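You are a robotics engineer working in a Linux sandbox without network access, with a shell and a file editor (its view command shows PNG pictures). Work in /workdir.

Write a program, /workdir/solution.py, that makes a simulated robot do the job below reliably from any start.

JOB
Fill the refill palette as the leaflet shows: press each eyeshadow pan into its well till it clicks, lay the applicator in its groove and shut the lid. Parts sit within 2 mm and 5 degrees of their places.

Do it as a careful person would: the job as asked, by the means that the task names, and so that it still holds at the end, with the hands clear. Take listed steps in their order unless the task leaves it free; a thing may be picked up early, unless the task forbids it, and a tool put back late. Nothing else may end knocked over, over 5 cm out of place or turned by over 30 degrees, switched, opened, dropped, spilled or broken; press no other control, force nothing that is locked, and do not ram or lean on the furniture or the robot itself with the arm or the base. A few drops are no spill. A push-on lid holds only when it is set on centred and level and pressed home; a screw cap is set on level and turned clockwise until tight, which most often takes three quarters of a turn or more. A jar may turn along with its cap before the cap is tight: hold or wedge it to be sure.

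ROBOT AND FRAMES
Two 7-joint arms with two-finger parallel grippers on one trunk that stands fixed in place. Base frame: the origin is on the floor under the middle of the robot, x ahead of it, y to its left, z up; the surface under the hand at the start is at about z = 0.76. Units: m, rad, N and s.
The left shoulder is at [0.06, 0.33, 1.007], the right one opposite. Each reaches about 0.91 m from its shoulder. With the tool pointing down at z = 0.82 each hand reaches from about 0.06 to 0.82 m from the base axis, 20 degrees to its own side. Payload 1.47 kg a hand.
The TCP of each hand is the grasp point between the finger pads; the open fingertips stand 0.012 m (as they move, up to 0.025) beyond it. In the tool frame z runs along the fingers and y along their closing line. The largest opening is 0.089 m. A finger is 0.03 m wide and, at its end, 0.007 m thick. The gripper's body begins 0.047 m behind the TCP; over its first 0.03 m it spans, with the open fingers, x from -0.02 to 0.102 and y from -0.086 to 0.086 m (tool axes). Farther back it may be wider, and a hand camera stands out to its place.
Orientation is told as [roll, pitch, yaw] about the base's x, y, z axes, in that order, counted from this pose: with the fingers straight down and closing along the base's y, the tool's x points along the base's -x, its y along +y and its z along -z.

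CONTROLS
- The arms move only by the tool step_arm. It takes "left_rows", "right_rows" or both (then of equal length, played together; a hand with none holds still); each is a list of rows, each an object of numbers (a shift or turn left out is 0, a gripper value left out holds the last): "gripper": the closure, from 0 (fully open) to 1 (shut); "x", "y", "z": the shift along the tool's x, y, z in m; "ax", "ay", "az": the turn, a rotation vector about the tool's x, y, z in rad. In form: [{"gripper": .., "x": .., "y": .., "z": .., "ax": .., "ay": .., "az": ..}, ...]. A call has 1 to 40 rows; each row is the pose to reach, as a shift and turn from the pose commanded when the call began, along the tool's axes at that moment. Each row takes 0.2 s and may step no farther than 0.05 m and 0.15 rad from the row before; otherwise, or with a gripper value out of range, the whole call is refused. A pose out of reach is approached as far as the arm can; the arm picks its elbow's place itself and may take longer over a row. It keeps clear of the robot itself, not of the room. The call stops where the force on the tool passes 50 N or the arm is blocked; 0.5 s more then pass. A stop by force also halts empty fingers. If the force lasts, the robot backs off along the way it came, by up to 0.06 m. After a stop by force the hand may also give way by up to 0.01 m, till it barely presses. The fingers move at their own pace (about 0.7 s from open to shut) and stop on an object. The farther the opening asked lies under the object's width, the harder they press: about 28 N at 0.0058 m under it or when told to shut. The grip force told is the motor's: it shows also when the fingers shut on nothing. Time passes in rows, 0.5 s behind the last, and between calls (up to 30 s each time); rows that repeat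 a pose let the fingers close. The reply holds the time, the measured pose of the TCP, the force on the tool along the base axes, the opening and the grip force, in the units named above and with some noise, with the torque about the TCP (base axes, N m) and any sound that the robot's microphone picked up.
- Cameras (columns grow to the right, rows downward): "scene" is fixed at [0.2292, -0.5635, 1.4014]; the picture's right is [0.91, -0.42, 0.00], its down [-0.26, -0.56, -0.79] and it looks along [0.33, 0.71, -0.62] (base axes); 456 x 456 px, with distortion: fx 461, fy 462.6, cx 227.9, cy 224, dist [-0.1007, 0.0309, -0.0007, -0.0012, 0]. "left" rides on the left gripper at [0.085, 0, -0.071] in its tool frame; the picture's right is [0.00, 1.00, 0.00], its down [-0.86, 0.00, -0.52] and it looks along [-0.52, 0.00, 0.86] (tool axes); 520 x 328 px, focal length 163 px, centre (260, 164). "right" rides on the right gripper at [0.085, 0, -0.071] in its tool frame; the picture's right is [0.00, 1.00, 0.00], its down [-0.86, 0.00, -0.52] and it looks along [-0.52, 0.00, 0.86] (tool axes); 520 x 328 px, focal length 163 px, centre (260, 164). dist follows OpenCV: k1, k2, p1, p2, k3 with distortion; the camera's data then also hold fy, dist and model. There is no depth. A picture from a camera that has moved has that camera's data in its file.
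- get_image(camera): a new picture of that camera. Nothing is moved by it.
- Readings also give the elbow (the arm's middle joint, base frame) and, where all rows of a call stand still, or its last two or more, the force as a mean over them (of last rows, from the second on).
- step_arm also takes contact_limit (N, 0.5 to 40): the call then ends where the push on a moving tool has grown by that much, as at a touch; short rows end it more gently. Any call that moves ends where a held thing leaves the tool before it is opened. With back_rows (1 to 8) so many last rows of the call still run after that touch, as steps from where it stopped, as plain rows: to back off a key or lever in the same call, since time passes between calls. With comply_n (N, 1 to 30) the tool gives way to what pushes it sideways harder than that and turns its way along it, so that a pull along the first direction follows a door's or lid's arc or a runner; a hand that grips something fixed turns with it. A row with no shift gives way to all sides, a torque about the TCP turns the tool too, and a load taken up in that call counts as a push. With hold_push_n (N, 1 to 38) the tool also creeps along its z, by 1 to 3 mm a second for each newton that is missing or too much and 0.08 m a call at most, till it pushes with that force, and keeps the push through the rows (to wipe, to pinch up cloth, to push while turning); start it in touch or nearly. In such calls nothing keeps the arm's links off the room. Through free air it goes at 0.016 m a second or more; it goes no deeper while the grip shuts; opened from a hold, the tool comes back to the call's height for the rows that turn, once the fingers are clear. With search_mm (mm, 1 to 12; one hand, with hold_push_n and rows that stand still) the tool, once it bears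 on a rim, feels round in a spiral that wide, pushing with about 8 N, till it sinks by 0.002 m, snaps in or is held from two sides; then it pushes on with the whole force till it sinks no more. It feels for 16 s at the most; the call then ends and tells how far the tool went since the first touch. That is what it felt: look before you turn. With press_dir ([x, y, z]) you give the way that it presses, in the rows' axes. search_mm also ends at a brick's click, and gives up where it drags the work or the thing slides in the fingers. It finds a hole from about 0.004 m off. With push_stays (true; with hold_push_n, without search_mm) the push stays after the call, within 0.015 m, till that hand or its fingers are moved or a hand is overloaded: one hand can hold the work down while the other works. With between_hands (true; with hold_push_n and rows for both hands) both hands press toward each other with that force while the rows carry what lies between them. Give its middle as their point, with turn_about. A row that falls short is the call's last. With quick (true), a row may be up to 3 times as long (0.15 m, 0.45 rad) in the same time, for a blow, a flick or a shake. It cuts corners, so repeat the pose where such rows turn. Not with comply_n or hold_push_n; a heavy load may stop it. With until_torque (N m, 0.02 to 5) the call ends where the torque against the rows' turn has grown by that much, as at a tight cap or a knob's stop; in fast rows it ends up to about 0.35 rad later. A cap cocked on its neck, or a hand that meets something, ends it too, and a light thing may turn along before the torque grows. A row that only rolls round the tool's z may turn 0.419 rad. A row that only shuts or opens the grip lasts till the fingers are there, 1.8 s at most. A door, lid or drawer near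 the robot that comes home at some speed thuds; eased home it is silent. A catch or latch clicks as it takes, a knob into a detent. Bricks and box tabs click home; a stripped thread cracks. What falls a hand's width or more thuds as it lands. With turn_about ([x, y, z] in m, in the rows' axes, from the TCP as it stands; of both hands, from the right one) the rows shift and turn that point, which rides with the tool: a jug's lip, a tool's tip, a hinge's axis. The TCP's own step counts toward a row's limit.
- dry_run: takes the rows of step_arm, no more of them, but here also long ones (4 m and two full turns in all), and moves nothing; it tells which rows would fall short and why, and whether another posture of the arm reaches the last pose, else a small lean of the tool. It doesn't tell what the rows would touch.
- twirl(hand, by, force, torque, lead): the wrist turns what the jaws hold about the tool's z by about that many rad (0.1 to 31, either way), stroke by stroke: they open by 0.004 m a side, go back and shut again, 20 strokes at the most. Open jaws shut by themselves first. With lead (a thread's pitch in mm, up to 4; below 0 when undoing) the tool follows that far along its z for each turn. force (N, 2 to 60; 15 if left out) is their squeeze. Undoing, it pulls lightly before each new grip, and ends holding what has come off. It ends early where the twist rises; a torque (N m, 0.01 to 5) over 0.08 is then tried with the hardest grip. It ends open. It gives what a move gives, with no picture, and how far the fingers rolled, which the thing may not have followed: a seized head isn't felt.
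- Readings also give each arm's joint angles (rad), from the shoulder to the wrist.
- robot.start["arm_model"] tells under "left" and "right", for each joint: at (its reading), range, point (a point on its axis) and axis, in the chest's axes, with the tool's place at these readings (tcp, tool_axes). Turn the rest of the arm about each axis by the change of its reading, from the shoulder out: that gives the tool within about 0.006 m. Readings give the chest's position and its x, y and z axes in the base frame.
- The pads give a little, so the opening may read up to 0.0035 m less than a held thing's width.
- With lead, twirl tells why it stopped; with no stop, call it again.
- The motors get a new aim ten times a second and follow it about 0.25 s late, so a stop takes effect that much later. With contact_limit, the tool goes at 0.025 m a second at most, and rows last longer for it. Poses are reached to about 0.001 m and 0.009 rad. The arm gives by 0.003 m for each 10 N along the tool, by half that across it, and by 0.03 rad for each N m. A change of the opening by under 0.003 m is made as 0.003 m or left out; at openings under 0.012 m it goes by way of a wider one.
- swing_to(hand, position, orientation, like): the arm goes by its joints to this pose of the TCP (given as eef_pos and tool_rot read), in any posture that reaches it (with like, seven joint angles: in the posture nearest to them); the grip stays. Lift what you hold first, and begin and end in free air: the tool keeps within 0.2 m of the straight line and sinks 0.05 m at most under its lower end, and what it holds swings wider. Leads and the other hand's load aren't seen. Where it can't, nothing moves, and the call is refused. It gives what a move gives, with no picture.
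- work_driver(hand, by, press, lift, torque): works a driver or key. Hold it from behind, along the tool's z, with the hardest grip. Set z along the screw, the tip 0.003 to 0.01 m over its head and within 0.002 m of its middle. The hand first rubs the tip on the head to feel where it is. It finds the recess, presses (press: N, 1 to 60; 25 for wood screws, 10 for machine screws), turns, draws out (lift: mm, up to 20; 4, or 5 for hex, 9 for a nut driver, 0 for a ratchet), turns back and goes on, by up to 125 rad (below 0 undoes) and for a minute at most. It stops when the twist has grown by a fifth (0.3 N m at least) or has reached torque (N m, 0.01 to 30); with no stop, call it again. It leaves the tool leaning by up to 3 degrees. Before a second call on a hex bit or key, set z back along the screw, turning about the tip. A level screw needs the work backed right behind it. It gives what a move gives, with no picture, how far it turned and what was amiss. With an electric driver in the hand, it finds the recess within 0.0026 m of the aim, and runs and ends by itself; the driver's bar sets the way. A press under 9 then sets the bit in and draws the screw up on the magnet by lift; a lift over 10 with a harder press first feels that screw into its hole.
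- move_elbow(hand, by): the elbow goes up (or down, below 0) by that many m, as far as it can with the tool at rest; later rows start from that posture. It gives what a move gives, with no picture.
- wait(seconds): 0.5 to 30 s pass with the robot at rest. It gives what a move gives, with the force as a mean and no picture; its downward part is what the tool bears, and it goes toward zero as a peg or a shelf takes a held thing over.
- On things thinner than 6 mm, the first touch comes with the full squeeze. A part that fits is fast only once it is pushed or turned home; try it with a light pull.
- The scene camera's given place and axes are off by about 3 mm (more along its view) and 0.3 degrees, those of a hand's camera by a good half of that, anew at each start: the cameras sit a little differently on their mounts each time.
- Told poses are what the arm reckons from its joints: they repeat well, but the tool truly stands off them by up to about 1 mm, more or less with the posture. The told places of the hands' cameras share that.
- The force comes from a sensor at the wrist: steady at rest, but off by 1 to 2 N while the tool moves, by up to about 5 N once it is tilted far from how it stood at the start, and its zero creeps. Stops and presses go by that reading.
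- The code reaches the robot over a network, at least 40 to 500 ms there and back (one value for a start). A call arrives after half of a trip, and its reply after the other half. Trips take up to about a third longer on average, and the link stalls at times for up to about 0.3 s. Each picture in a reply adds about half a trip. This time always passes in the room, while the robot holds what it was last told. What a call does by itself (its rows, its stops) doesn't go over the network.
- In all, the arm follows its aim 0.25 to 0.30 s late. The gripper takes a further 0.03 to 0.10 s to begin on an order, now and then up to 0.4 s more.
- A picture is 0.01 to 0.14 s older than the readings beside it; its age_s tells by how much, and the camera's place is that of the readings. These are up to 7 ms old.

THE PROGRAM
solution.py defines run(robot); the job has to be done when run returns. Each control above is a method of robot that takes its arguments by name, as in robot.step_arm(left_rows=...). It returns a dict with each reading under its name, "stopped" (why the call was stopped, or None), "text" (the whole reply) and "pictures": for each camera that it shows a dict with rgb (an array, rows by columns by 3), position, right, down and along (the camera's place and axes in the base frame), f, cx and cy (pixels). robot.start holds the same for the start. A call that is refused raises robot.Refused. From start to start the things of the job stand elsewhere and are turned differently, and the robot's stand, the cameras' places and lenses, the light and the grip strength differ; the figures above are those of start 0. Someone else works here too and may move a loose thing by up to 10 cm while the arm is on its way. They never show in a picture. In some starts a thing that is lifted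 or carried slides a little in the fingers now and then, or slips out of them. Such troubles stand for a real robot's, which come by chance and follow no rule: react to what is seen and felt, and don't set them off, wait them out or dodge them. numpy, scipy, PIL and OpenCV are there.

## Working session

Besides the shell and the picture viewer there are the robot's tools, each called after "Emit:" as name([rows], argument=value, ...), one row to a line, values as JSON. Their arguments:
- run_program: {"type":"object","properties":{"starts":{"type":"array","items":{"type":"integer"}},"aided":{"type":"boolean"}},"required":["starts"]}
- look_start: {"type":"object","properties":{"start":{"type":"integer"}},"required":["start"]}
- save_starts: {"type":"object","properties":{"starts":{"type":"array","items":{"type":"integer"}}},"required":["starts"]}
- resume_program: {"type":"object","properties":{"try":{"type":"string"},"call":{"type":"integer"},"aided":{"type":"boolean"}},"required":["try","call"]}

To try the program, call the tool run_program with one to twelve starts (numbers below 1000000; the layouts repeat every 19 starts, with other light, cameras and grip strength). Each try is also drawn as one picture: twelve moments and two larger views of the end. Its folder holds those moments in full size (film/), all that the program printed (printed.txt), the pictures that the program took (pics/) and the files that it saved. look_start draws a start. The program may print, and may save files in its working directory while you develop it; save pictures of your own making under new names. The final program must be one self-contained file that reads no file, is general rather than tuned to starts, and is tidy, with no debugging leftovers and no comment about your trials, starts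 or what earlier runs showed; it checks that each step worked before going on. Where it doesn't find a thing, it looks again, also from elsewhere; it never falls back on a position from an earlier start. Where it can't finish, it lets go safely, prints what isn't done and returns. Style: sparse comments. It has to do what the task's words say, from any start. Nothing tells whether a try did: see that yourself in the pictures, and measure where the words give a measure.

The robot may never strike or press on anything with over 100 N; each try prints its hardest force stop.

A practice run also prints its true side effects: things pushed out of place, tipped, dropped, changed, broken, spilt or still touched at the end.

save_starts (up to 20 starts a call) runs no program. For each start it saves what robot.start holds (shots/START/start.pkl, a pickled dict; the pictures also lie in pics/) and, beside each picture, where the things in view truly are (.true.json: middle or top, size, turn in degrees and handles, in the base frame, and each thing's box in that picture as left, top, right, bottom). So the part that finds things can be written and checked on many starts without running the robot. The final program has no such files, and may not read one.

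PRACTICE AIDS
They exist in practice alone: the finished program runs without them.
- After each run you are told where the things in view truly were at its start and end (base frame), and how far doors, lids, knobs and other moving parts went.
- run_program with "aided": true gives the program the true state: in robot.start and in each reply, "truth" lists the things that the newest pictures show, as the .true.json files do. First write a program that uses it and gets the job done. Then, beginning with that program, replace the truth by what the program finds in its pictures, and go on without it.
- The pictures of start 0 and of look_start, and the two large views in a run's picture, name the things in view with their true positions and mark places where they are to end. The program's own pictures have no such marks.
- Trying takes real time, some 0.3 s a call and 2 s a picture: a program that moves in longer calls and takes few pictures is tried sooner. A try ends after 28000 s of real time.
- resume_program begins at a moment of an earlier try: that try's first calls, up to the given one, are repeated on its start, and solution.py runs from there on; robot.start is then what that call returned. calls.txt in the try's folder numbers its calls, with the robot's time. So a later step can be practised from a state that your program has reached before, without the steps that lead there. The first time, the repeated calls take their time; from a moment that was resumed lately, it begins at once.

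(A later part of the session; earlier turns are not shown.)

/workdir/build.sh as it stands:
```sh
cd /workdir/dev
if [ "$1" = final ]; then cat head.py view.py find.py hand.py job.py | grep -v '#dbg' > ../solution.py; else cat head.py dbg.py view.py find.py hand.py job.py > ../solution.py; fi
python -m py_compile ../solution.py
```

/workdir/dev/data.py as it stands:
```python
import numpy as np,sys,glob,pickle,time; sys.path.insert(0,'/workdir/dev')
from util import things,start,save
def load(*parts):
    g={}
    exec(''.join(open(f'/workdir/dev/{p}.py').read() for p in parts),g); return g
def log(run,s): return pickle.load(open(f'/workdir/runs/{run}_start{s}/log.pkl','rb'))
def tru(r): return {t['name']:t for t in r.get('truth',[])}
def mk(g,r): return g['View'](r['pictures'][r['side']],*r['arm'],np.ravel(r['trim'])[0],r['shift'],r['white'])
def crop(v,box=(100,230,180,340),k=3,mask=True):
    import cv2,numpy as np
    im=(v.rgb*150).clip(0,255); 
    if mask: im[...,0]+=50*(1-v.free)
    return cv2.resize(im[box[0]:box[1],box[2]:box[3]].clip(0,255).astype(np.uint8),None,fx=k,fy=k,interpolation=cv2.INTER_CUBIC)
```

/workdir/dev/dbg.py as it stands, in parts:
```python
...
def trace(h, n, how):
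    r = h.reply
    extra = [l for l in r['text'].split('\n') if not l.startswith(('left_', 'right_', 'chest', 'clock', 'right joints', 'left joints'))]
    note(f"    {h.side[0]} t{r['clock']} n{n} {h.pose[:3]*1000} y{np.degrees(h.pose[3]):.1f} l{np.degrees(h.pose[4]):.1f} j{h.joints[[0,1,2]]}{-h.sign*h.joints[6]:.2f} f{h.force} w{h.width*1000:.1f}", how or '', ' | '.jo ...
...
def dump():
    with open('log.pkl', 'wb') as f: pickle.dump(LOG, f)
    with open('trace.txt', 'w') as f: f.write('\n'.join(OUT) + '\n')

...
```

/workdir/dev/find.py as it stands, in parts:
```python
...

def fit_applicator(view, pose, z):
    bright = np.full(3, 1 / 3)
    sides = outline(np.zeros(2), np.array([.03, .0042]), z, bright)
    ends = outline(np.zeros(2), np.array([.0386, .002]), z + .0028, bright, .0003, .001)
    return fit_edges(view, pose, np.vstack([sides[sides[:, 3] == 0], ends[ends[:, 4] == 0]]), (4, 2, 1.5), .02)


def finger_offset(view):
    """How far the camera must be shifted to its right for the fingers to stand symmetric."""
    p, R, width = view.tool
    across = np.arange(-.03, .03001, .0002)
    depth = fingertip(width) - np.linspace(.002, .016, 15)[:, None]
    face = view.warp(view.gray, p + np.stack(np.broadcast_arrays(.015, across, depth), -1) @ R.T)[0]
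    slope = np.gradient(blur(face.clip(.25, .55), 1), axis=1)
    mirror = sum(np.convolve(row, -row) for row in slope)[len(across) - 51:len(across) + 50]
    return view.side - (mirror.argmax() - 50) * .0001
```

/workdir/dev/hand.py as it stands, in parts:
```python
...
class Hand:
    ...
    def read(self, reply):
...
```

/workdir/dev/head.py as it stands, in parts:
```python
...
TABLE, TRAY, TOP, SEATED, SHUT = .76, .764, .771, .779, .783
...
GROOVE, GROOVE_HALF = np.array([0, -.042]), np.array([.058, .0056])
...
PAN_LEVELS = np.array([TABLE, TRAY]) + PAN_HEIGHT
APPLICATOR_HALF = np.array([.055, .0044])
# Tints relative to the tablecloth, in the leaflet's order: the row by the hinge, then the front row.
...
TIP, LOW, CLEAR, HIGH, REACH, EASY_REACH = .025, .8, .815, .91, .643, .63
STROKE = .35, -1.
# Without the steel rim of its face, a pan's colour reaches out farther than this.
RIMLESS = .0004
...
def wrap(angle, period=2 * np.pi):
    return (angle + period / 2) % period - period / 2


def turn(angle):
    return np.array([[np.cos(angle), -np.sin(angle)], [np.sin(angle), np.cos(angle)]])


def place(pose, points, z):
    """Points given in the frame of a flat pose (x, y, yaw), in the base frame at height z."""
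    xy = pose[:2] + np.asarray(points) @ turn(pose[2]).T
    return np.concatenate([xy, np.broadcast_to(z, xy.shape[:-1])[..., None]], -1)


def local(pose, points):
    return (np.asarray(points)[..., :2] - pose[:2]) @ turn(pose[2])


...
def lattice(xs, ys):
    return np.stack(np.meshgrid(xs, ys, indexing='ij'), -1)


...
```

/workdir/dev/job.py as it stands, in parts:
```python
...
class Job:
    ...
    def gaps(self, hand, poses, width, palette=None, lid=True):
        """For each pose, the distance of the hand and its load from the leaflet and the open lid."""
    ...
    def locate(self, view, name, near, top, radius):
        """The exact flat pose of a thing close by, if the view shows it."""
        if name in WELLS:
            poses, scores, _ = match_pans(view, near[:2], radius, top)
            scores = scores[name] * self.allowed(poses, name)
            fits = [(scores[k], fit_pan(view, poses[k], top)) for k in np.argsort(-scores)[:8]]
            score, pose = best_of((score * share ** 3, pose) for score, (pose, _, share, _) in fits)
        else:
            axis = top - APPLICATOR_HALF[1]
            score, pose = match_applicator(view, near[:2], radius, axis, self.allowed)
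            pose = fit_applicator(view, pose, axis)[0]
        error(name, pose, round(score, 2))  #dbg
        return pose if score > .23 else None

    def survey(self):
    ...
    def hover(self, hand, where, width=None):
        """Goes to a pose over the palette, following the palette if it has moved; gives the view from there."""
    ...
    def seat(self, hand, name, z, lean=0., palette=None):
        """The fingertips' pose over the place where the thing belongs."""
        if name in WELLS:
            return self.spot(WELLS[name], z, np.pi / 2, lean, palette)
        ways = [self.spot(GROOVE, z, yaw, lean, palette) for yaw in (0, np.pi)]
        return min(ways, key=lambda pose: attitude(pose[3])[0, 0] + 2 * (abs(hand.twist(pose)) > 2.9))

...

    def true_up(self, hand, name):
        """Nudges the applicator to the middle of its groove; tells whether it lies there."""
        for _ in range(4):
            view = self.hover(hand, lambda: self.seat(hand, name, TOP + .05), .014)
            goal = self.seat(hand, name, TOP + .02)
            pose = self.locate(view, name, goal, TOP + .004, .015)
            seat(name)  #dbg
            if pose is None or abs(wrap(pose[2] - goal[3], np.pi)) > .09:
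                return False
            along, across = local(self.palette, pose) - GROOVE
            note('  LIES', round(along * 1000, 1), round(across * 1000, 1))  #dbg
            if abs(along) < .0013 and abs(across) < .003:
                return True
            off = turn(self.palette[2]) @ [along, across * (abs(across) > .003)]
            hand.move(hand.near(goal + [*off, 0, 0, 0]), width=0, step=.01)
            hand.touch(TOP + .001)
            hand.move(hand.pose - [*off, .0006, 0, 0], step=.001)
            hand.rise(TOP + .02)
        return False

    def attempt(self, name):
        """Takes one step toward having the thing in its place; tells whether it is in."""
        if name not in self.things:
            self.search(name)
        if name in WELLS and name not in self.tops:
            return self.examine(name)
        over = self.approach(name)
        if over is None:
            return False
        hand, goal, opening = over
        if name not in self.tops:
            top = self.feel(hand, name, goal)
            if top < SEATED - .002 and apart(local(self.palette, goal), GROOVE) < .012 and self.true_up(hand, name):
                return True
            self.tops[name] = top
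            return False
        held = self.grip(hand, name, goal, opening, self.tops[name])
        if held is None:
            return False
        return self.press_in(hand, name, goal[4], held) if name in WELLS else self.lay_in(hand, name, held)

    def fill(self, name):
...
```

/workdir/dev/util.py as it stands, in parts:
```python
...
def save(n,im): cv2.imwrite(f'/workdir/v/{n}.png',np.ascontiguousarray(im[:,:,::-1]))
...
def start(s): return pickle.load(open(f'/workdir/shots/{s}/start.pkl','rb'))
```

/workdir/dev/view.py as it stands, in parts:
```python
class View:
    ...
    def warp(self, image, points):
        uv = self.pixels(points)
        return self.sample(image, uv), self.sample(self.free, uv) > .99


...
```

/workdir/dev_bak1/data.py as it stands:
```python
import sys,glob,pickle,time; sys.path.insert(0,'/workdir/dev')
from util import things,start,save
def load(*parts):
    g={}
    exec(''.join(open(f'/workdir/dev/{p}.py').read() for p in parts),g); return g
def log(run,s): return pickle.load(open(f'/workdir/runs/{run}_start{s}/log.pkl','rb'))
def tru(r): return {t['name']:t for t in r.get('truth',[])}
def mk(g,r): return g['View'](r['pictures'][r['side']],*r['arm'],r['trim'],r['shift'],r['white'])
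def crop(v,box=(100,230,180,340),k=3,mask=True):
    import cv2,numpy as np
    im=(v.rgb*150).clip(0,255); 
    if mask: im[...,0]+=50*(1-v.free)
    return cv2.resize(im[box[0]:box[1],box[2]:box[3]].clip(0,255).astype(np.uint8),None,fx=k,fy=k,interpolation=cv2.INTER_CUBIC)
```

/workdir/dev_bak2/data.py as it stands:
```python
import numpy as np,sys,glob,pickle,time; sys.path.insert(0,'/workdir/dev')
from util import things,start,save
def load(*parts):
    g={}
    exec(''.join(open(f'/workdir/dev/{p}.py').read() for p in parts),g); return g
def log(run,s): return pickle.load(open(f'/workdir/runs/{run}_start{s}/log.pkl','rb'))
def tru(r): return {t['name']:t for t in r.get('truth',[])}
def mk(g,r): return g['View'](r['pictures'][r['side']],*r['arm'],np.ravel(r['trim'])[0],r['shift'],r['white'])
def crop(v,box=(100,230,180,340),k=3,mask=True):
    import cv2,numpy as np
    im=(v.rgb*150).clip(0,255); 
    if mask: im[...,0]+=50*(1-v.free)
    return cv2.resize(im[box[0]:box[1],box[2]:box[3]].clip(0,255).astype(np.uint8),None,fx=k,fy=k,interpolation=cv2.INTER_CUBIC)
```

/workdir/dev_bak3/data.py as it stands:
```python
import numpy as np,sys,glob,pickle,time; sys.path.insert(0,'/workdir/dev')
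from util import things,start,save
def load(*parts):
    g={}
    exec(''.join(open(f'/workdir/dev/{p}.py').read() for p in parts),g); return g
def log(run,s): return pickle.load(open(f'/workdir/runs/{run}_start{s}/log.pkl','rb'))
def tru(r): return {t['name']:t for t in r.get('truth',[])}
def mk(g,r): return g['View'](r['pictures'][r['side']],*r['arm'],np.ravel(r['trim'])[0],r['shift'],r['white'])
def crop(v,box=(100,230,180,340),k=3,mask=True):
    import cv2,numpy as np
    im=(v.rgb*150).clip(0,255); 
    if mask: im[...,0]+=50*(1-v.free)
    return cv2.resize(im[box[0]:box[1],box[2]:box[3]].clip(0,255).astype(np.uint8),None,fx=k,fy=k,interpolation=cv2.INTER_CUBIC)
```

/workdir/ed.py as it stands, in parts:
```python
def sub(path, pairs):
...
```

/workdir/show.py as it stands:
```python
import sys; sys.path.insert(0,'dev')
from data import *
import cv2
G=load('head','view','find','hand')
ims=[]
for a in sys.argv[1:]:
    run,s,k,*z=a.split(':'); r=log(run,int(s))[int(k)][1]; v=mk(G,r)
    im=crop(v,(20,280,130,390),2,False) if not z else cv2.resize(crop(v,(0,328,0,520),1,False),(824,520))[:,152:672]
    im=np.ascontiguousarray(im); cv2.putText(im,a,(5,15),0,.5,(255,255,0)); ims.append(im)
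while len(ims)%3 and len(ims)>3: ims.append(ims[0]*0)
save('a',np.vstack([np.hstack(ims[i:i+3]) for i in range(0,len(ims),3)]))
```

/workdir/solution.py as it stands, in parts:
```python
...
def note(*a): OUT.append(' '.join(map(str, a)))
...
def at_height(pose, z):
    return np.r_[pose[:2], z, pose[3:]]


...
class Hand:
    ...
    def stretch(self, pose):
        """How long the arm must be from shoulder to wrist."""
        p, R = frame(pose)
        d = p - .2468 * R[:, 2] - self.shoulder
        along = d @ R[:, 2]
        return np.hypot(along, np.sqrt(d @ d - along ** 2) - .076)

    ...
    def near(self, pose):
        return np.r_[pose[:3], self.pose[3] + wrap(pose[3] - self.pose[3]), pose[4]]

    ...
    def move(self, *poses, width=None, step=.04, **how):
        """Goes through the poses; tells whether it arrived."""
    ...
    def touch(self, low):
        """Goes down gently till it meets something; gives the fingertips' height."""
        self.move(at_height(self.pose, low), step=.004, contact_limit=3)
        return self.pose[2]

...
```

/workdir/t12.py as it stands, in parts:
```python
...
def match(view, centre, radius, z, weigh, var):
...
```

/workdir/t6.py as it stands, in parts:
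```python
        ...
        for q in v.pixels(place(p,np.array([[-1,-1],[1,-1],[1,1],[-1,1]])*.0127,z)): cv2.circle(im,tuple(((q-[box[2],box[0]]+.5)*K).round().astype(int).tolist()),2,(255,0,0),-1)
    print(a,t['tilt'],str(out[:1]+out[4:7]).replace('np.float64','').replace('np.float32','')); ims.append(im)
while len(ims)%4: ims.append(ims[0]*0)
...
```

```bash
cd /workdir && python show.py 021:58:46 021:58:47 021:58:48 021:58:49 021:57:44 021:57:45; awk '/== applicator/,/== lid/' runs/021_start57/trace.txt | cut -c1-150 | head -40
```

```text
== applicator
    l t370.2 n29 [535.3 292.6 812. ] y108.0 l0.0 j[ 0.1  0.2 -0. ]1.18 f[0.2 0.1 0.4] w24.1  
  look 49 above applicator side 0.8
  found applicator [533.2 299.  108. ] err None 0.6
    l t372.0 n4 [532.8 299.7 787.4] y108.0 l0.2 j[ 0.1  0.2 -0. ]1.19 f[ 0.1 -0.1  0.2] w24.1  
    l t373.6 n5 [532.9 299.1 773.6] y108.0 l-0.0 j[ 0.1  0.3 -0. ]1.20 f[ 0.3  0.1 -0.1] w24.1 {'contact_limit': 3} 
    l t374.9 n1 [532.8 299.1 773.6] y108.0 l-0.0 j[ 0.1  0.3 -0. ]1.20 f[0.1 0.  0. ] w8.7  
  look 50 gripped applicator side 0.8
  HELD applicator [ 0.1 -0.  -6.2]
  ROUTE 0.8 0
    l t378.4 n14 [529.5 127.2 795.6] y157.4 l-0.1 j[0.4 0.3 0. ]-0.02 f[0.5 0.1 0. ] w8.7  
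  look 51 hover side 0.8
  found palette [512.9  92.2 157.6] err None 524 281 0.98 4.8
    l t380.7 n7 [529.2 131.6 781.2] y157.9 l-0.1 j[0.4 0.4 0. ]-0.02 f[0.2 0.  0.1] w8.7  
    l t382.5 n6 [528.7 130.7 771.3] y157.3 l-0.1 j[0.4 0.4 0. ]-0.01 f[0.3 0.  0. ] w8.7 {'contact_limit': 3} 
    l t383.9 n3 [528.8 130.7 771.4] y157.3 l-0.1 j[0.4 0.4 0. ]-0.01 f[0.2 0.  0.2] w12.9  
    l t385.3 n4 [529.2 130.9 800.7] y157.3 l0.2 j[0.4 0.3 0. ]-0.00 f[0.3 0.  0. ] w12.9  
    l t386.3 n2 [529.1 130.9 821.4] y157.9 l-0.2 j[0.4 0.3 0. ]-0.02 f[ 0.1  0.2 -0.1] w12.9  
  look 52 hover side 0.8
  found palette [512.4  91.8 157.6] err None 663 349 0.88 5.4
  found applicator [524.8 131.8 154.1] err None 0.55
  LIES 3.8 0.3
    l t388.3 n5 [524.7 131.6 790.8] y157.4 l-0.2 j[0.4 0.3 0. ]-0.02 f[0.2 0.2 0.2] w0.0  
    l t390.2 n6 [524.9 132.1 773.8] y157.4 l-0.2 j[0.4 0.4 0. ]-0.01 f[0.1 0.2 0.6] w0.0 {'contact_limit': 3} stopped in row 6 (left hand): the force 
    l t391.8 n5 [528.3 130.7 773.8] y157.4 l-0.2 j[0.4 0.4 0. ]-0.01 f[-0.2  0.9  2.4] w0.0  
    l t393.0 n3 [528.9 131.3 790.8] y157.4 l-0.2 j[0.4 0.3 0. ]-0.01 f[0.3 0.1 0.1] w0.0  
    l t394.0 n2 [528.4 130.3 820.9] y157.4 l0.1 j[0.4 0.3 0. ]-0.01 f[ 0.1  0.2 -0.3] w14.0  
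  look 53 hover side 0.8
  found palette [512.5  91.7 157.6] err None 681 347 0.88 5.4
  found applicator [522.7 131.5 156.8] err None 0.55
  LIES 5.8 1.3
    l t396.0 n5 [522.7 132.6 790.3] y157.9 l-0.2 j[0.4 0.3 0. ]-0.01 f[0.  0.1 0.1] w0.0  
    l t397.9 n6 [523.1 132.9 773.5] y157.9 l-0.0 j[0.4 0.4 0. ]-0.03 f[ 0.3 -0.1  0.4] w0.0 {'contact_limit': 3} stopped in row 6 (left hand): the for
    l t399.9 n7 [528.1 130.8 773.7] y157.9 l-0.0 j[0.4 0.4 0. ]-0.03 f[-0.8  0.7  2.5] w0.0  
    l t401.1 n3 [527.9 130.4 789.8] y157.9 l0.3 j[0.4 0.3 0. ]-0.02 f[ 0.2 -0.1 -0.2] w0.0  
    l t402.1 n2 [528.9 130.8 821.8] y157.4 l-0.3 j[0.4 0.3 0. ]-0.01 f[ 0.   0.2 -0.2] w14.0  
  look 54 hover side 0.8
  found palette [512.7  91.7 157.6] err None 671 356 0.91 5.3
  found applicator [529.8 131.  157.2] err None 0.55
  LIES -0.8 -0.8
```

View /workdir/v/a.png

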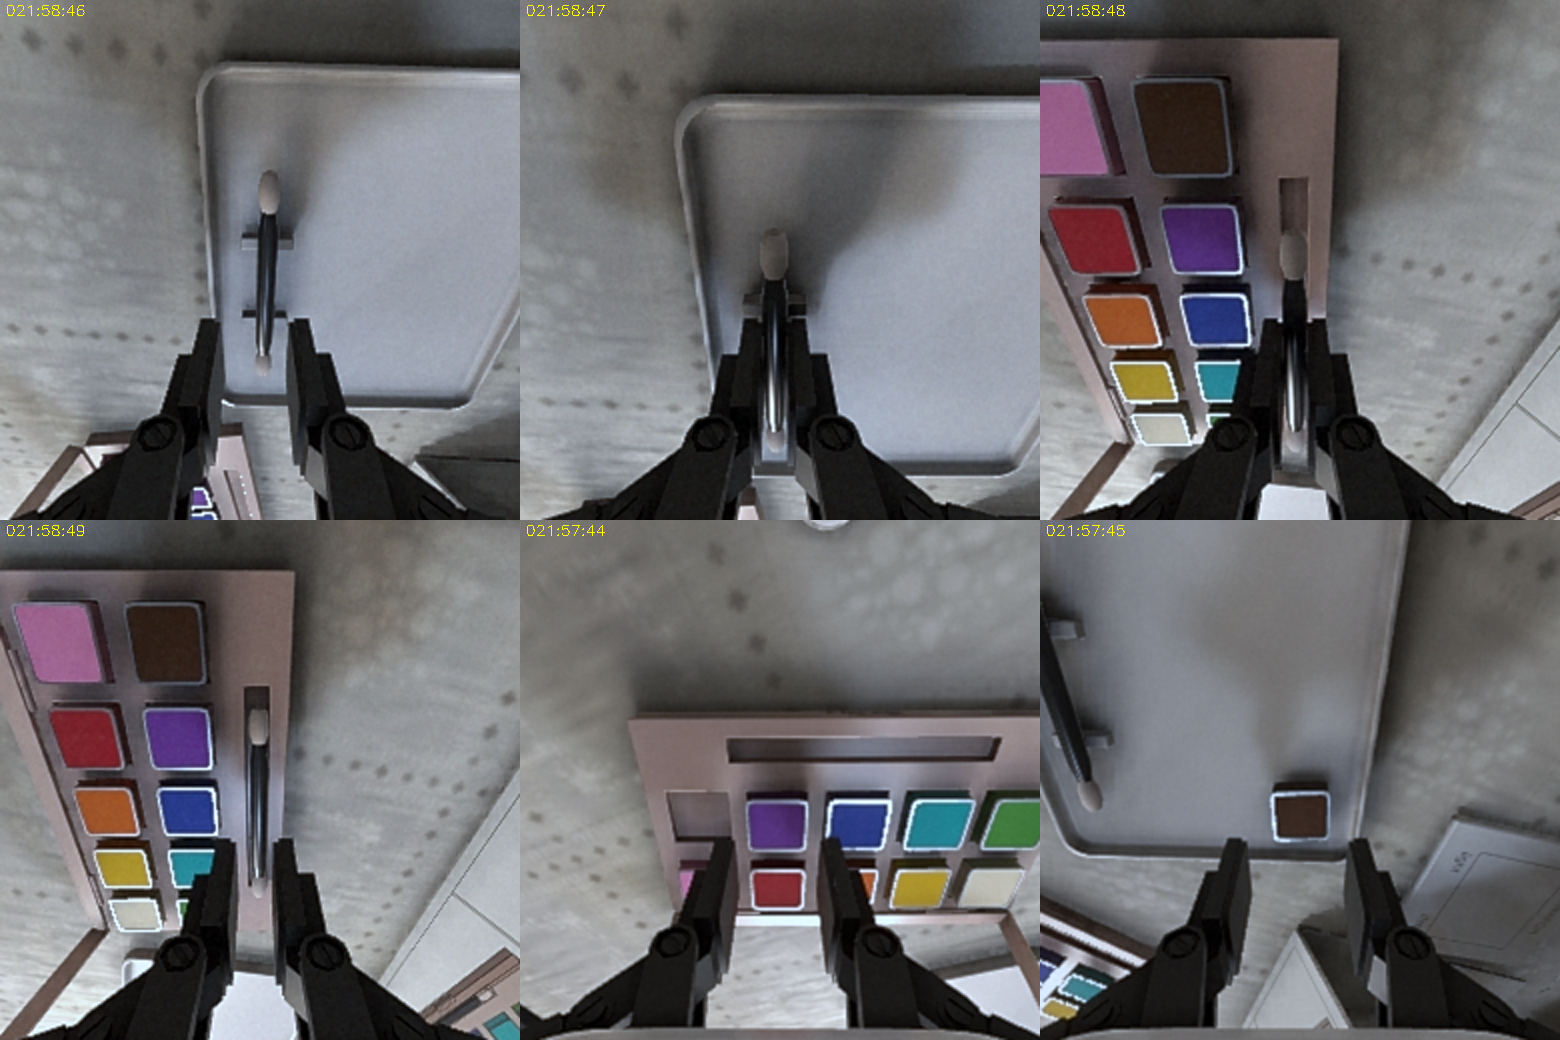

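```bash
cd /workdir && cat > t13.py <<'EOF'
import sys; sys.path.insert(0,'dev')
from data import *
import re,os
out=[]
for d in sorted(glob.glob('runs/*')):
    if not os.path.exists(d+'/trace.txt') or not os.path.exists(d+'/log.pkl'): continue
    T=open(d+'/trace.txt').read().split('\n')
    idx=[];last=None
    for l in T:
        m=re.match(r'\s+look (\d+) (\w+)',l)
        if m: last=(int(m[1]),m[2]); pal=None
        m=re.match(r'\s+found palette \[([^\]]*)\].* (\S+)$',l)
        if m: pal=m
        m=re.match(r'\s+found applicator \[([^\]]*)\]',l)
        if m and last and last[1] in('above','hover'): idx.append((last,np.array(m[1].split(),float),pal and float(pal[2])))
    if not idx: continue
    L=pickle.load(open(d+'/log.pkl','rb'))
    for (k,tag),f,lift in idx:
        r=L[k][1]
        if 'shift' not in r: continue
        t=tru(r).get('eyeshadow applicator')
        r={a:r[a] for a in('pictures','side','arm','trim','shift','white','pal')}
        if lift is not None: r['trim']=lift/1000
        out.append((d[5:],k,tag,f,t,r))
pickle.dump(out,open('v/appl.pkl','wb'))
print(len(out),sum(o[4] is not None for o in out))
for o in out:
    if o[4]: print(o[0],o[1],o[2],o[4]['centre'],o[4]['yaw'],o[4].get('tilt'),end=' | ')
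EOF
python t13.py | cut -c1-5000
```

```text
113 65
011_start30 48 above [0.577, 0.219, 0.775] -70.0 0 | 012_start32 56 above [0.527, 0.222, 0.775] -83.0 0 | 012_start32 57 above [0.527, 0.222, 0.775] -83.0 0 | 014_start31 66 above [0.61, 0.204, 0.775] -80.0 0 | 014_start31 67 above [0.61, 0.204, 0.775] -80.0 0 | 014_start41 60 above [0.575, 0.185, 0.775] -98.0 0 | 014_start41 61 above [0.575, 0.185, 0.775] -98.0 0 | 014_start46 61 above [0.561, 0.105, 0.775] -77.0 0 | 014_start46 62 above [0.561, 0.105, 0.775] -77.0 0 | 015_start42 74 above [0.654, 0.277, 0.775] -88.0 0 | 015_start42 75 above [0.654, 0.277, 0.775] -88.0 0 | 015_start43 60 above [0.641, 0.261, 0.775] -95.0 0 | 015_start43 61 above [0.641, 0.261, 0.775] -95.0 0 | 015_start43 62 above [0.641, 0.261, 0.775] -95.0 0 | 015_start43 63 above [0.641, 0.261, 0.775] -95.0 0 | 015_start43 64 above [0.641, 0.261, 0.775] -95.0 0 | 015_start43 65 above [0.641, 0.261, 0.775] -95.0 0 | 015_start43 66 above [0.641, 0.261, 0.775] -95.0 0 | 015_start43 67 above [0.641, 0.261, 0.775] -95.0 0 | 015_start43 68 above [0.641, 0.261, 0.775] -95.0 0 | 015_start43 69 above [0.641, 0.261, 0.775] -95.0 0 | 015_start45 79 above [0.634, 0.159, 0.775] -67.0 0 | 015_start45 80 above [0.634, 0.159, 0.775] -67.0 0 | 015_start47 60 above [0.619, 0.274, 0.775] -105.0 0 | 015_start47 61 above [0.619, 0.274, 0.775] -105.0 0 | 015_start48 60 above [0.643, 0.147, 0.775] -85.0 0 | 015_start48 61 above [0.643, 0.147, 0.775] -85.0 0 | 015_start48 62 above [0.648, 0.148, 0.775] -85.0 45 | 015_start48 63 above [0.648, 0.148, 0.775] -85.0 45 | 015_start52 60 above [0.588, 0.175, 0.775] -84.0 0 | 015_start52 61 above [0.588, 0.175, 0.775] -84.0 0 | 016_start45 52 above [0.634, 0.159, 0.775] -67.0 0 | 016_start45 55 hover [0.589, -0.123, 0.77] -152.0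 0 | 016_start52 50 above [0.588, 0.175, 0.775] -84.0 0 | 016_start52 53 hover [0.557, -0.051, 0.77] -84.0 0 | 016_start54 46 above [0.578, 0.206, 0.775] -62.0 0 | 016_start54 49 hover [0.564, 0.02, 0.77] -173.0 0 | 019_start53 137 above [0.544, 0.206, 0.775] -97.0 0 | 019_start53 140 above [0.496, 0.208, 0.764] -92.0 0 | 019_start53 141 above [0.496, 0.208, 0.764] -92.0 0 | 019_start53 142 above [0.496, 0.208, 0.764] -92.0 0 | 019_start53 143 above [0.496, 0.208, 0.764] -92.0 0 | 019_start53 146 hover [0.57, -0.081, 0.77] -138.0 0 | 020_start42 132 above [0.654, 0.277, 0.775] -88.0 0 | 020_start42 137 above [0.668, 0.058, 0.798] 158.0 16 | 020_start42 138 above [0.668, 0.058, 0.798] 158.0 16 | 020_start42 139 above [0.668, 0.058, 0.798] 158.0 16 | 020_start42 140 above [0.668, 0.057, 0.788] 158.0 45 | 020_start55 129 above [0.525, 0.264, 0.775] -76.0 0 | 020_start55 162 above [0.541, 0.023, 0.784] -157.0 0 | 020_start55 170 above [0.541, 0.023, 0.784] -157.0 0 | 020_start55 176 above [0.541, 0.023, 0.784] -157.0 0 | 020_start55 182 above [0.541, 0.023, 0.784] -157.0 0 | 020_start55 188 above [0.541, 0.023, 0.784] -157.0 0 | 020_start55 195 above [0.541, 0.023, 0.784] -157.0 0 | 020_start55 203 above [0.541, 0.023, 0.784] -157.0 0 | 020_start55 230 above [0.541, 0.023, 0.784] -157.0 0 | 020_start55 235 above [0.541, 0.023, 0.784] -157.0 0 | 020_start55 236 above [0.541, 0.023, 0.784] -157.0 0 | 020_start55 242 above [0.541, 0.023, 0.784] -157.0 0 | 020_start55 243 above [0.541, 0.023, 0.784] -157.0 0 | 020_start55 249 above [0.541, 0.023, 0.784] -157.0 0 | 020_start55 250 above [0.541, 0.023, 0.784] -157.0 0 | 020_start55 256 above [0.541, 0.023, 0.784] -157.0 0 | 020_start55 257 above [0.541, 0.023, 0.784] -157.0 0 | 
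```

```bash
cd /workdir && cat > t14.py <<'EOF'
import sys; sys.path.insert(0,'dev')
from data import *
G=load('head','view','find','hand')
globals().update({k:v for k,v in G.items() if not k.startswith('__') and k not in('log',)})
A=pickle.load(open('v/appl.pkl','rb'))
seen=set(); ims=[]
for d,k,tag,f,t,r in A:
    key=(d,tag,tuple(t['centre'])) if t else (d,tag, k if d in('021_start57',) or k<52 else 0)
    if key in seen or t and t['centre'][2]>.785: continue
    seen.add(key)
    v=mk(G,r); pose=f/[1000,1000,57.3]
    z=t['centre'][2] if t else (.7755 if tag=='above' else .7705)
    if local(pose,v.p)[0]<0: pose[2]+=np.pi
    im=v.warp(v.rgb,place(pose,lattice(-np.arange(-.07,.07,.0003),np.arange(-.0135,.0135,.0003)),z+.0028))[0]
    im=np.ascontiguousarray((im*170).clip(0,255).astype(np.uint8))
    for x in(-.0386,.0386): u=int((.07-x)/.0003); cv2.line(im,(0,u),(20,u),(255,255,0))
    cv2.putText(im,f'{d[1:3]}:{d[9:]}:{k}',(0,10),0,.38,(0,255,255))
    if t: cv2.putText(im,'%.1f'%(-local(pose,t['centre'])[0]*1000),(0,24),0,.4,(0,255,255))
    ims.append(im)
print(len(ims)); n=17
while len(ims)%n: ims.append(ims[0]*0)
save('a',np.vstack([np.hstack(ims[i:i+n]) for i in range(0,len(ims),n)]))
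EOF
python t14.py
```

```text
50
```

View /workdir/v/a.png

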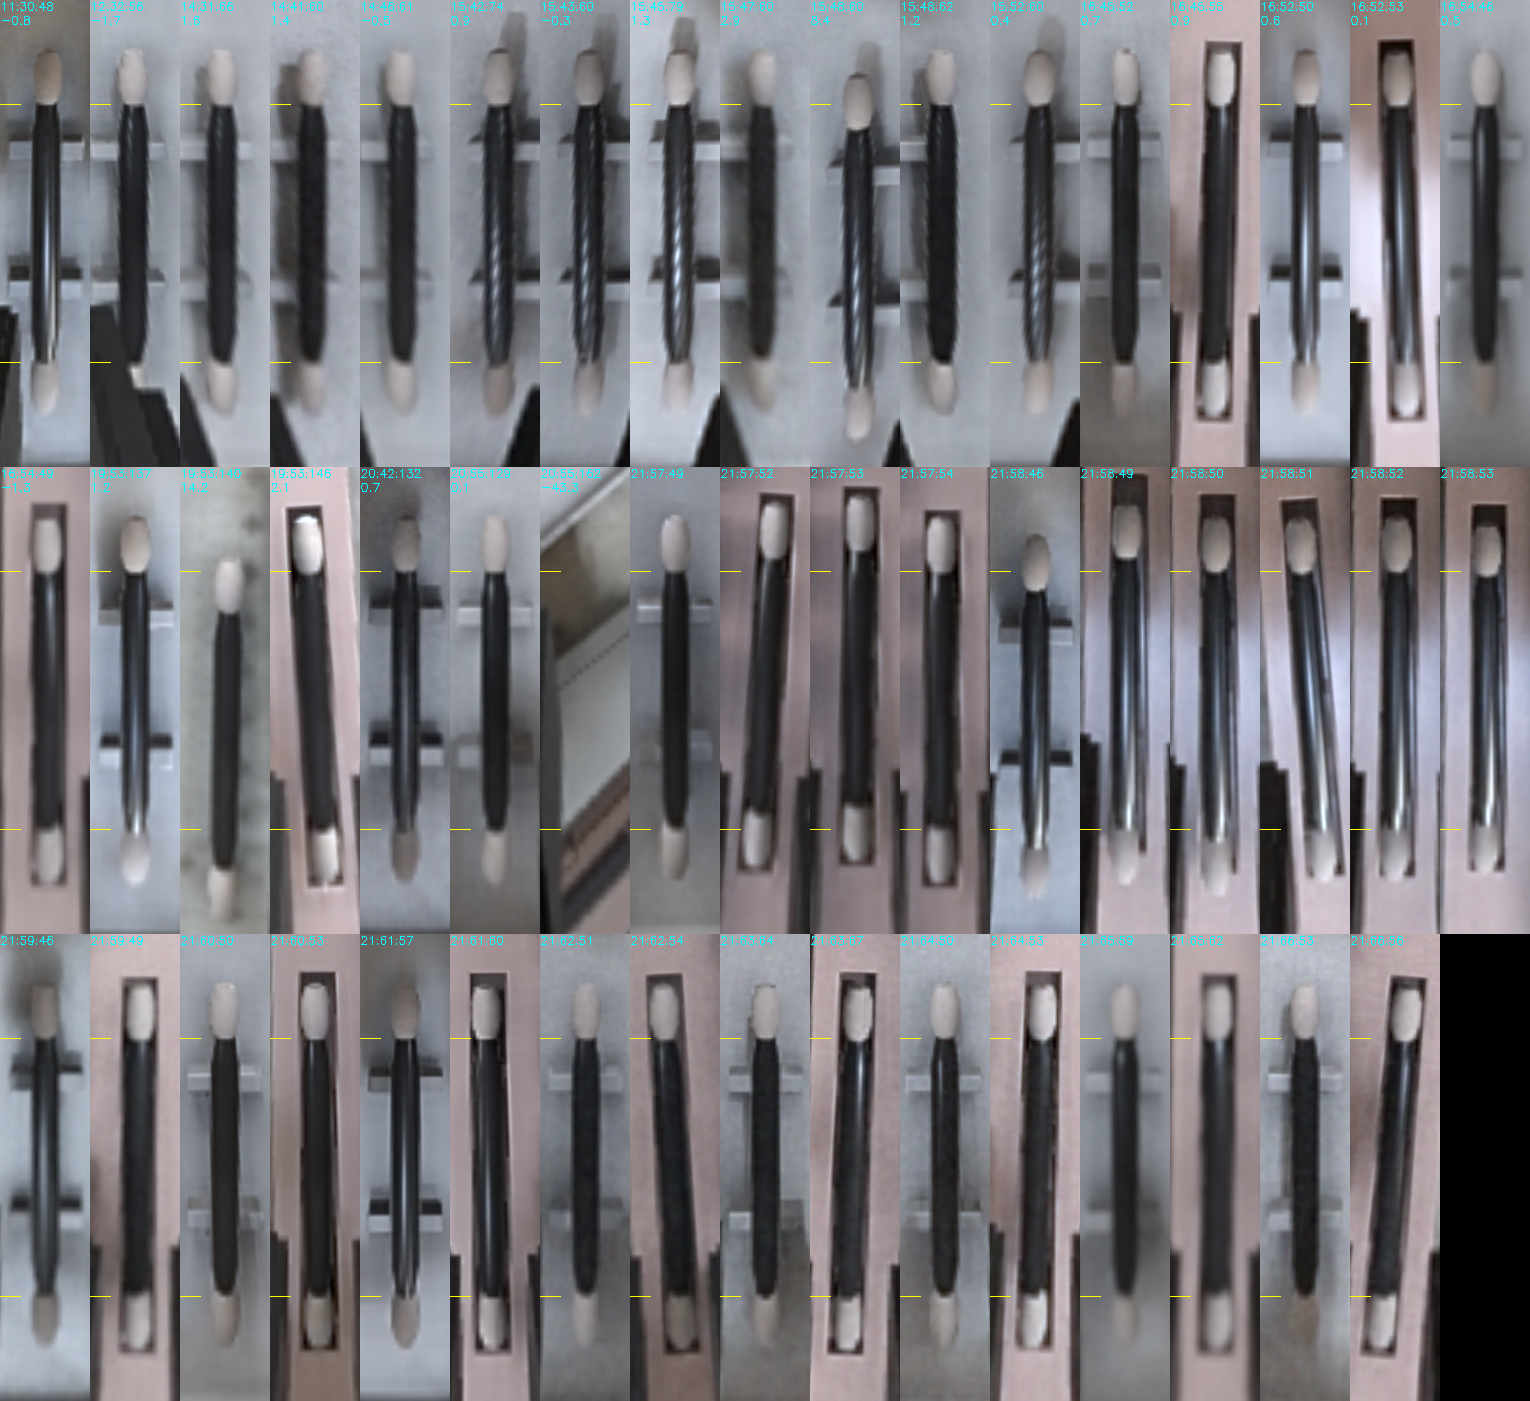

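```bash
cd /workdir && cp -r dev dev_bak4 && python - <<'EOF'
from ed import sub
sub('dev/find.py',[(("def fit_applicator(view, pose, z):","def finger_offset"),'''def fit_applicator(view, pose, z):
    """The flat pose that puts both of the handle's ends where black gives way to a light tip."""
    step = .00025
    points = place(pose, lattice(np.arange(-280, 281) * step, np.arange(-44, 45) * step), z + .0028)
    gray, seen = view.warp(view.gray, points)
    across = gaussian_filter1d(np.log(gray + .15), 10, axis=1)
    rise = sum(sigma * gaussian_filter1d(across, sigma, axis=0, order=1) for sigma in (4, 12))
    rise *= cv2.erode(seen.astype(np.uint8), np.ones((25, 9)))
    half = round(HANDLE_HALF / step)
    ahead, behind = rise[200 + half:361 + half], -rise[200 - half:361 - half]
    i = (ahead.max(1) + behind.max(1)).argmax()
    a, b = points[200 + i + half, ahead[i].argmax()], points[200 + i - half, behind[i].argmax()]
    return np.r_[(a + b)[:2] / 2, np.arctan2(*(a - b)[1::-1])]


''')])
sub('dev/head.py',[("APPLICATOR_HALF = np.array([.055, .0044])","APPLICATOR_HALF, HANDLE_HALF = np.array([.055, .0044]), .0386")])
sub('dev/job.py',[("pose = fit_applicator(view, pose, axis)[0]","pose = fit_applicator(view, pose, axis)")])
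EOF
cat ed.py; grep -n "def finger_offset" -B4 dev/find.py
sed -i 's/^    if local(pose,v.p)\[0\]<0: pose\[2\]+=np.pi/    old=pose; pose=fit_applicator(v,match_applicator(v,pose[:2],.015,z,lambda *a:1)[1],z)\n    if local(pose,v.p)[0]<0: pose[2]+=np.pi\n    print(d,k,tag,np.round(local(pose,old)*1000,1),round(np.degrees(wrap(old[2]-pose[2],np.pi)),1), t and (np.round(local(pose,t["centre"])*1000,1).tolist(),round(wrap(t["yaw"]-np.degrees(pose[2]),180),1)), (np.round((local(r["pal"],pose)-GROOVE)*1000,1).tolist(), round(np.degrees(wrap(pose[2]-r["pal"][2],np.pi)),1)) if tag=="hover" else "")/' t14.py && python t14.py | sed 's/np.float64//g'
```

```text
def sub(path, pairs):
    s=open(path).read()
    for a,b in pairs:
        if isinstance(a,tuple):
            i=s.index(a[0]); j=s.index(a[1],i); s=s[:i]+b+s[j:]
        else:
            assert s.count(a)==1,(path,s.count(a),a)
            s=s.replace(a,b)
    open(path,'w').write(s)
194-    a, b = points[200 + i + half, ahead[i].argmax()], points[200 + i - half, behind[i].argmax()]
195-    return np.r_[(a + b)[:2] / 2, np.arctan2(*(a - b)[1::-1])]
196-
197-
198:def finger_offset(view):
011_start30 48 above [-0.   0.2] -1.2 ([0.8, -0.1], (-0.5)) 
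012_start32 56 above [ 1.  -4.1] 6.6 ([2.7, -4.3], (6.6)) 
014_start31 66 above [0. 1.] -0.1 ([-1.6, 1.2], (-0.4)) 
014_start41 60 above [0. 1.] -0.1 ([-1.4, 0.9], (0.5)) 
014_start46 61 above [-0.  1.] 0.1 ([0.4, 0.8], (0.5)) 
015_start42 74 above [ 0.3 -1.2] 0.5 ([-0.6, -1.0], (0.4)) 
015_start43 60 above [ 0.2 -1.4] 0.8 ([0.5, -1.1], (0.4)) 
015_start45 79 above [ 0.2 -1. ] -0.1 ([-1.1, -0.3], (0.5)) 
015_start47 60 above [-0.5  1.1] -0.5 ([-3.4, 1.6], (-0.1)) 
015_start48 60 above [ 7.3 -0.8] -0.2 ([-1.2, -0.8], (-0.1)) 
015_start48 62 above [-0.   1.1] -0.0 ([-1.2, 1.1], (0.3)) 
015_start52 60 above [ 0.2 -1.1] -0.1 ([-0.3, -1.4], (0.1)) 
016_start45 52 above [0.3 0.4] -0.4 ([-0.4, -0.2], (0.4)) 
016_start45 55 hover [ 0.  -0.4] -0.8 ([-0.9, 0.3], (0.9)) ([-0.2, 0.4], (-0.9))
016_start52 50 above [0.3 0.4] -0.4 ([-0.3, 0.5], (-0.2)) 
016_start52 53 hover [ 0.4 -1.9] 1.4 ([0.3, -0.1], (-0.1)) ([0.8, 0.4], (0.3))
016_start54 46 above [ 0. -0.] -0.5 ([-0.5, -0.3], (0.2)) 
016_start54 49 hover [-0.  -0.9] 0.5 ([1.2, -0.3], (0.6)) ([-0.9, 0.2], (-0.5))
019_start53 137 above [0.9 0.8] -1.4 ([-0.2, 0.6], (-1.4)) 
019_start53 140 above [12.  -0.5] -1.4 ([-2.1, 0.6], (-0.6)) 
019_start53 146 hover [ 0.3 -0.6] 3.3 ([-1.8, -1.4], (-0.3)) ([0.3, -1.3], (-0.0))
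020_start42 132 above [0.  0.4] -0.4 ([-0.7, 0.0], (-0.2)) 
020_start55 129 above [ 0.2 -0.1] -0.1 ([0.1, 0.2], (-0.2)) 
020_start55 162 above [-11.9   3.2] 4.3 ([43.2, -152.2], (-11.1)) 
021_start57 49 above [-0.2  0.1] -0.2 None 
021_start57 52 hover [-4.5  0.3] -4.0 None ([-0.3, 1.1], (0.5))
021_start57 53 hover [-6.7 -0.8] -1.9 None ([-1.1, 0.5], (1.1))
021_start57 54 hover [0.1 1.4] -1.2 None ([-1.0, 0.4], (0.8))
021_start58 46 above [5.8 0.9] -1.7 None 
021_start58 49 hover [-4.   1.5] -2.2 None ([-5.7, -2.0], (1.8))
021_start58 50 hover [0.  0.9] -1.9 None ([-3.8, -1.5], (2.1))
021_start58 51 hover [ 0.2 -0.5] 2.2 None ([-2.7, -1.9], (2.0))
021_start58 52 hover [0.  1.1] -2.5 None ([-2.5, -2.1], (2.1))
021_start58 53 above [1.  0.9] -2.1 None 
021_start59 46 above [-0.  -0.1] 0.1 None 
021_start59 49 hover [-0.3 -0.9] -0.6 None ([-1.2, -0.3], (0.1))
021_start60 50 above [-0.3  0.1] -0.3 None 
021_start60 53 hover [-0.  -0.6] 0.5 None ([0.2, -0.2], (-0.1))
021_start61 57 above [-0.   0.4] -0.0 None 
021_start61 60 hover [-0.   2.1] 0.9 None ([-0.2, -0.6], (-0.1))
021_start62 51 above [-0.3 -0.2] -0.2 None 
021_start62 54 hover [-0.   0.5] 3.0 None ([0.5, 0.3], (-0.0))
021_start63 64 above [-0.  -0.1] -0.1 None 
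021_start63 67 hover [0.5 0.9] -1.9 None ([-0.3, 0.5], (0.1))
021_start64 50 above [-0.5  0.3] 0.0 None 
021_start64 53 hover [-0.2 -0.8] -1.7 None ([0.6, 0.2], (0.3))
021_start65 59 above [-0.3  0.1] -0.4 None 
021_start65 62 hover [-0.3 -0.5] 0.3 None ([0.5, 0.3], (-0.9))
021_start66 53 above [-0.2  0. ] -0.0 None 
021_start66 56 hover [0.3 0.1] -4.6 None ([-0.8, 0.6], (-0.2))
50
```

View /workdir/v/a.png

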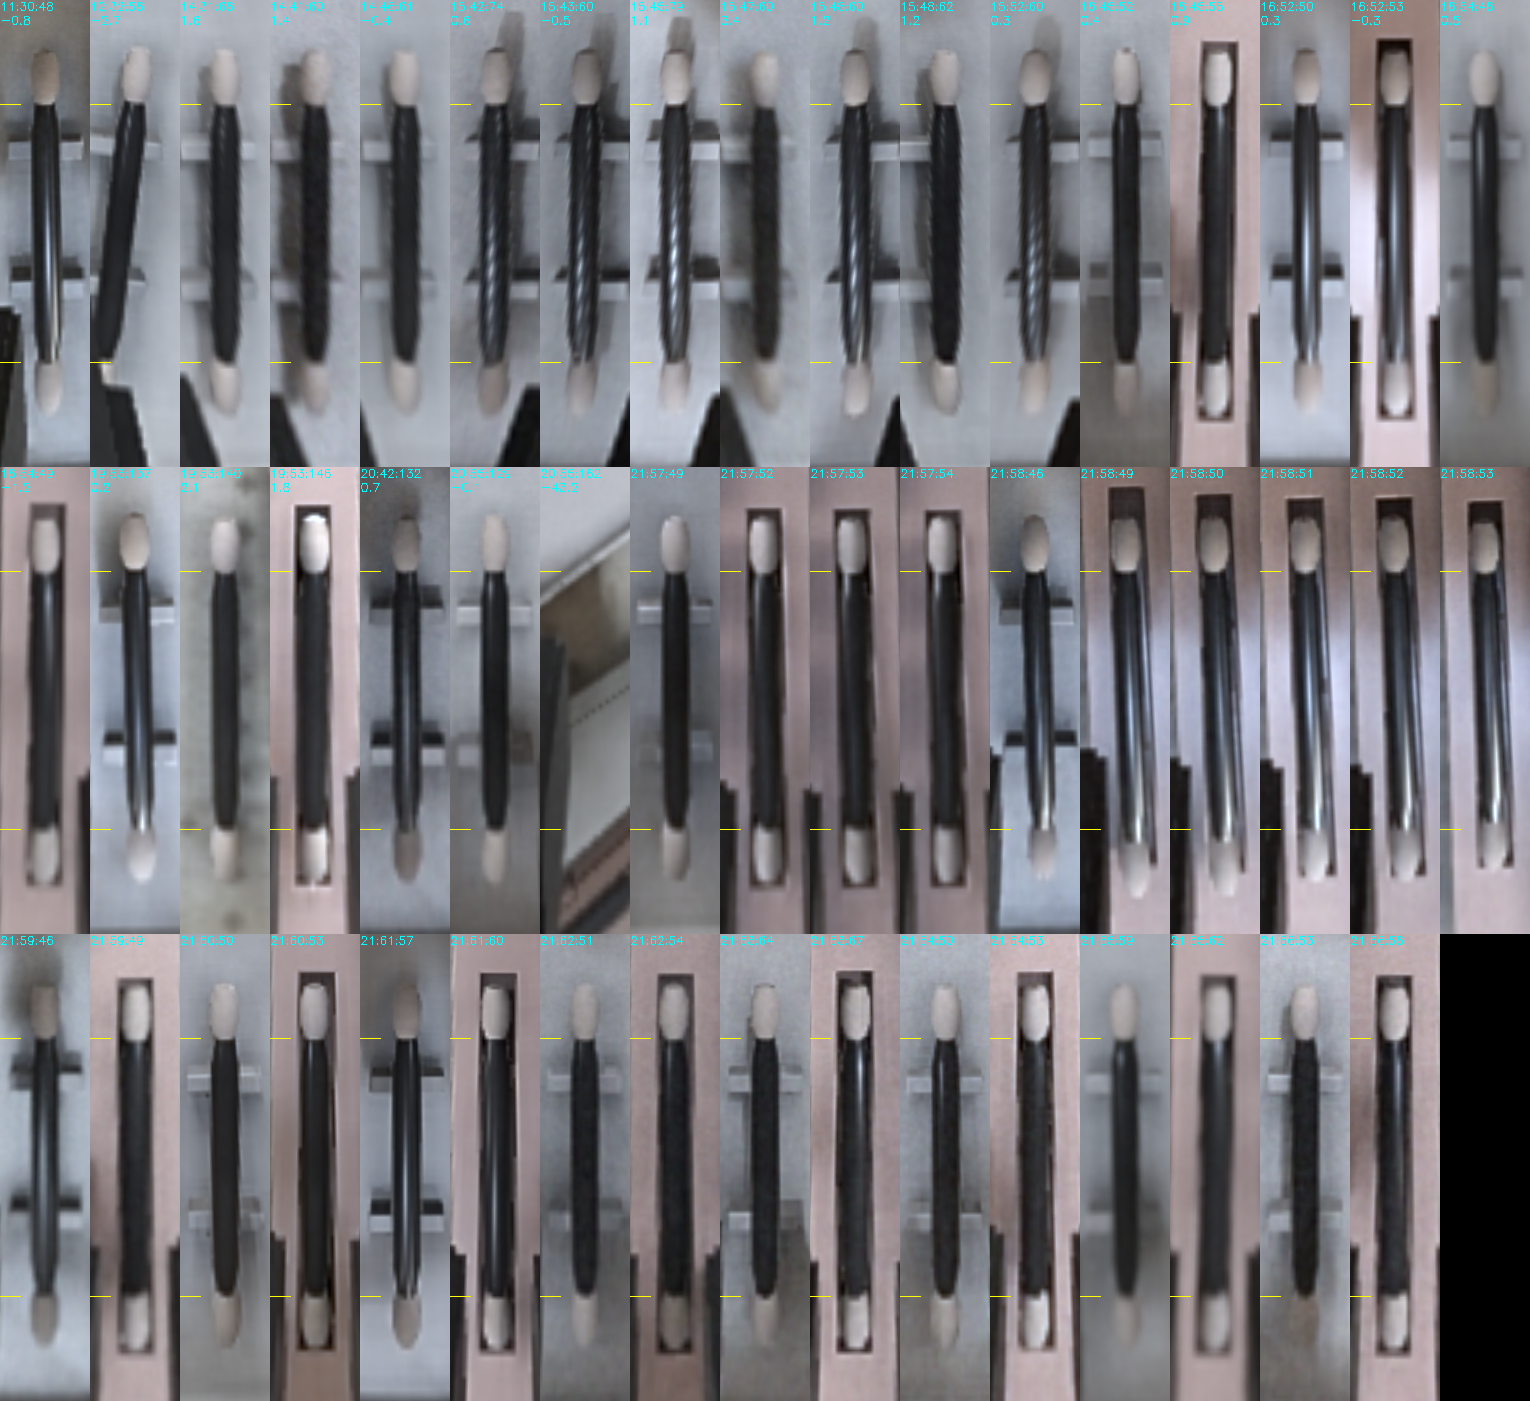

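```bash
cd /workdir && python - <<'EOF'
from ed import sub
sub('dev/find.py',[("    rise *= cv2.erode(seen.astype(np.uint8), np.ones((25, 9)))\n","    rise *= cv2.erode(seen.astype(np.uint8), np.ones((25, 9)))\n"),
("    ahead, behind = rise[200 + half:361 + half], -rise[200 - half:361 - half]\n","    aside = abs(np.arange(-44, 45)) * 1e-4\n    ahead, behind = rise[200 + half:361 + half] - aside, -rise[200 - half:361 - half] - aside\n")])
sub('dev/job.py',[(("    def true_up(self","    def attempt("),'''    def true_up(self, hand, name):
        """Nudges the applicator by its end to the middle of its groove; tells whether it lies there."""
        for _ in range(4):
            view = self.hover(hand, lambda: self.seat(hand, name, TOP + .05), .014)
            goal = hand.near(self.seat(hand, name, TOP + .014))
            pose = self.locate(view, name, goal, TOP + .004, .015)
            seat(name)  #dbg
            if pose is None:
                return False
            along, across = local(self.palette, pose) - GROOVE
            note('  LIES', round(along * 1000, 1), round(across * 1000, 1))  #dbg
            if abs(across) > .003 or abs(wrap(pose[2] - goal[3], np.pi)) > .09:
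                return False
            if abs(along) < .0013:
                return True
            outward = np.r_[turn(self.palette[2])[:, 0] * np.sign(along), 0, 0, 0]
            goal += outward * (APPLICATOR_HALF[0] + FINGER_HALF)
            hand.move(goal + outward * (abs(along) + .004), width=0, step=.01, contact_limit=6)
            hand.move(at_height(goal, hand.touch(TOP - .002) + .001), step=.001, contact_limit=4)
            note('  NUDGE', round(hand.pose[2] * 1000, 1), (hand.pose - goal)[:2] * 1000, round(hand.stretch(goal), 3), self.gaps(hand, [goal], 0) * 1000)  #dbg
            hand.move(at_height(goal + outward * .004, TOP + .004), at_height(goal + outward * .004, TOP + .05), step=.01)
        return False

''')])
sub('dev/head.py',[("STROKE = .35, -1.\n","FINGER_HALF, STROKE = .015, (.35, -1.)\n")])
EOF
cat > dev/x4.py <<'EOF'


def _work(self):
    self.survey()
    self.fill('applicator')
    hand = next(h for h in self.hands if not h.parked)
    for off in (.0027, -.0027, .007, -.007):
        note('== push', off)
        goal = hand.near(self.seat(hand, 'applicator', TOP + .014))
        outward = np.r_[turn(self.palette[2])[:, 0] * -np.sign(off), 0, 0, 0]
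        goal += outward * (.07 - min(abs(off), .0027))
        hand.move(goal + outward * .007, width=0, step=.01)
        hand.move(at_height(goal, hand.touch(TOP - .002) + .001), step=.001, contact_limit=4)
        hand.move(at_height(goal + outward * .004, TOP + .004), at_height(goal + outward * .004, TOP + .05), step=.01)
        self.true_up(hand, 'applicator')
        if off < 0: break
Job.work = _work
_lay = Job.lay_in
def _off(self, hand, name, held):
    s = int(abs(hand.robot.start['left_eef_pos'][0]) * 1e4) % 2 * 2 - 1
    return _lay(self, hand, name, held + [.007 * s, 0, 0])
Job.lay_in = _off
EOF
sh build.sh && cat dev/x4.py >> solution.py
```

```text
(no output)
```

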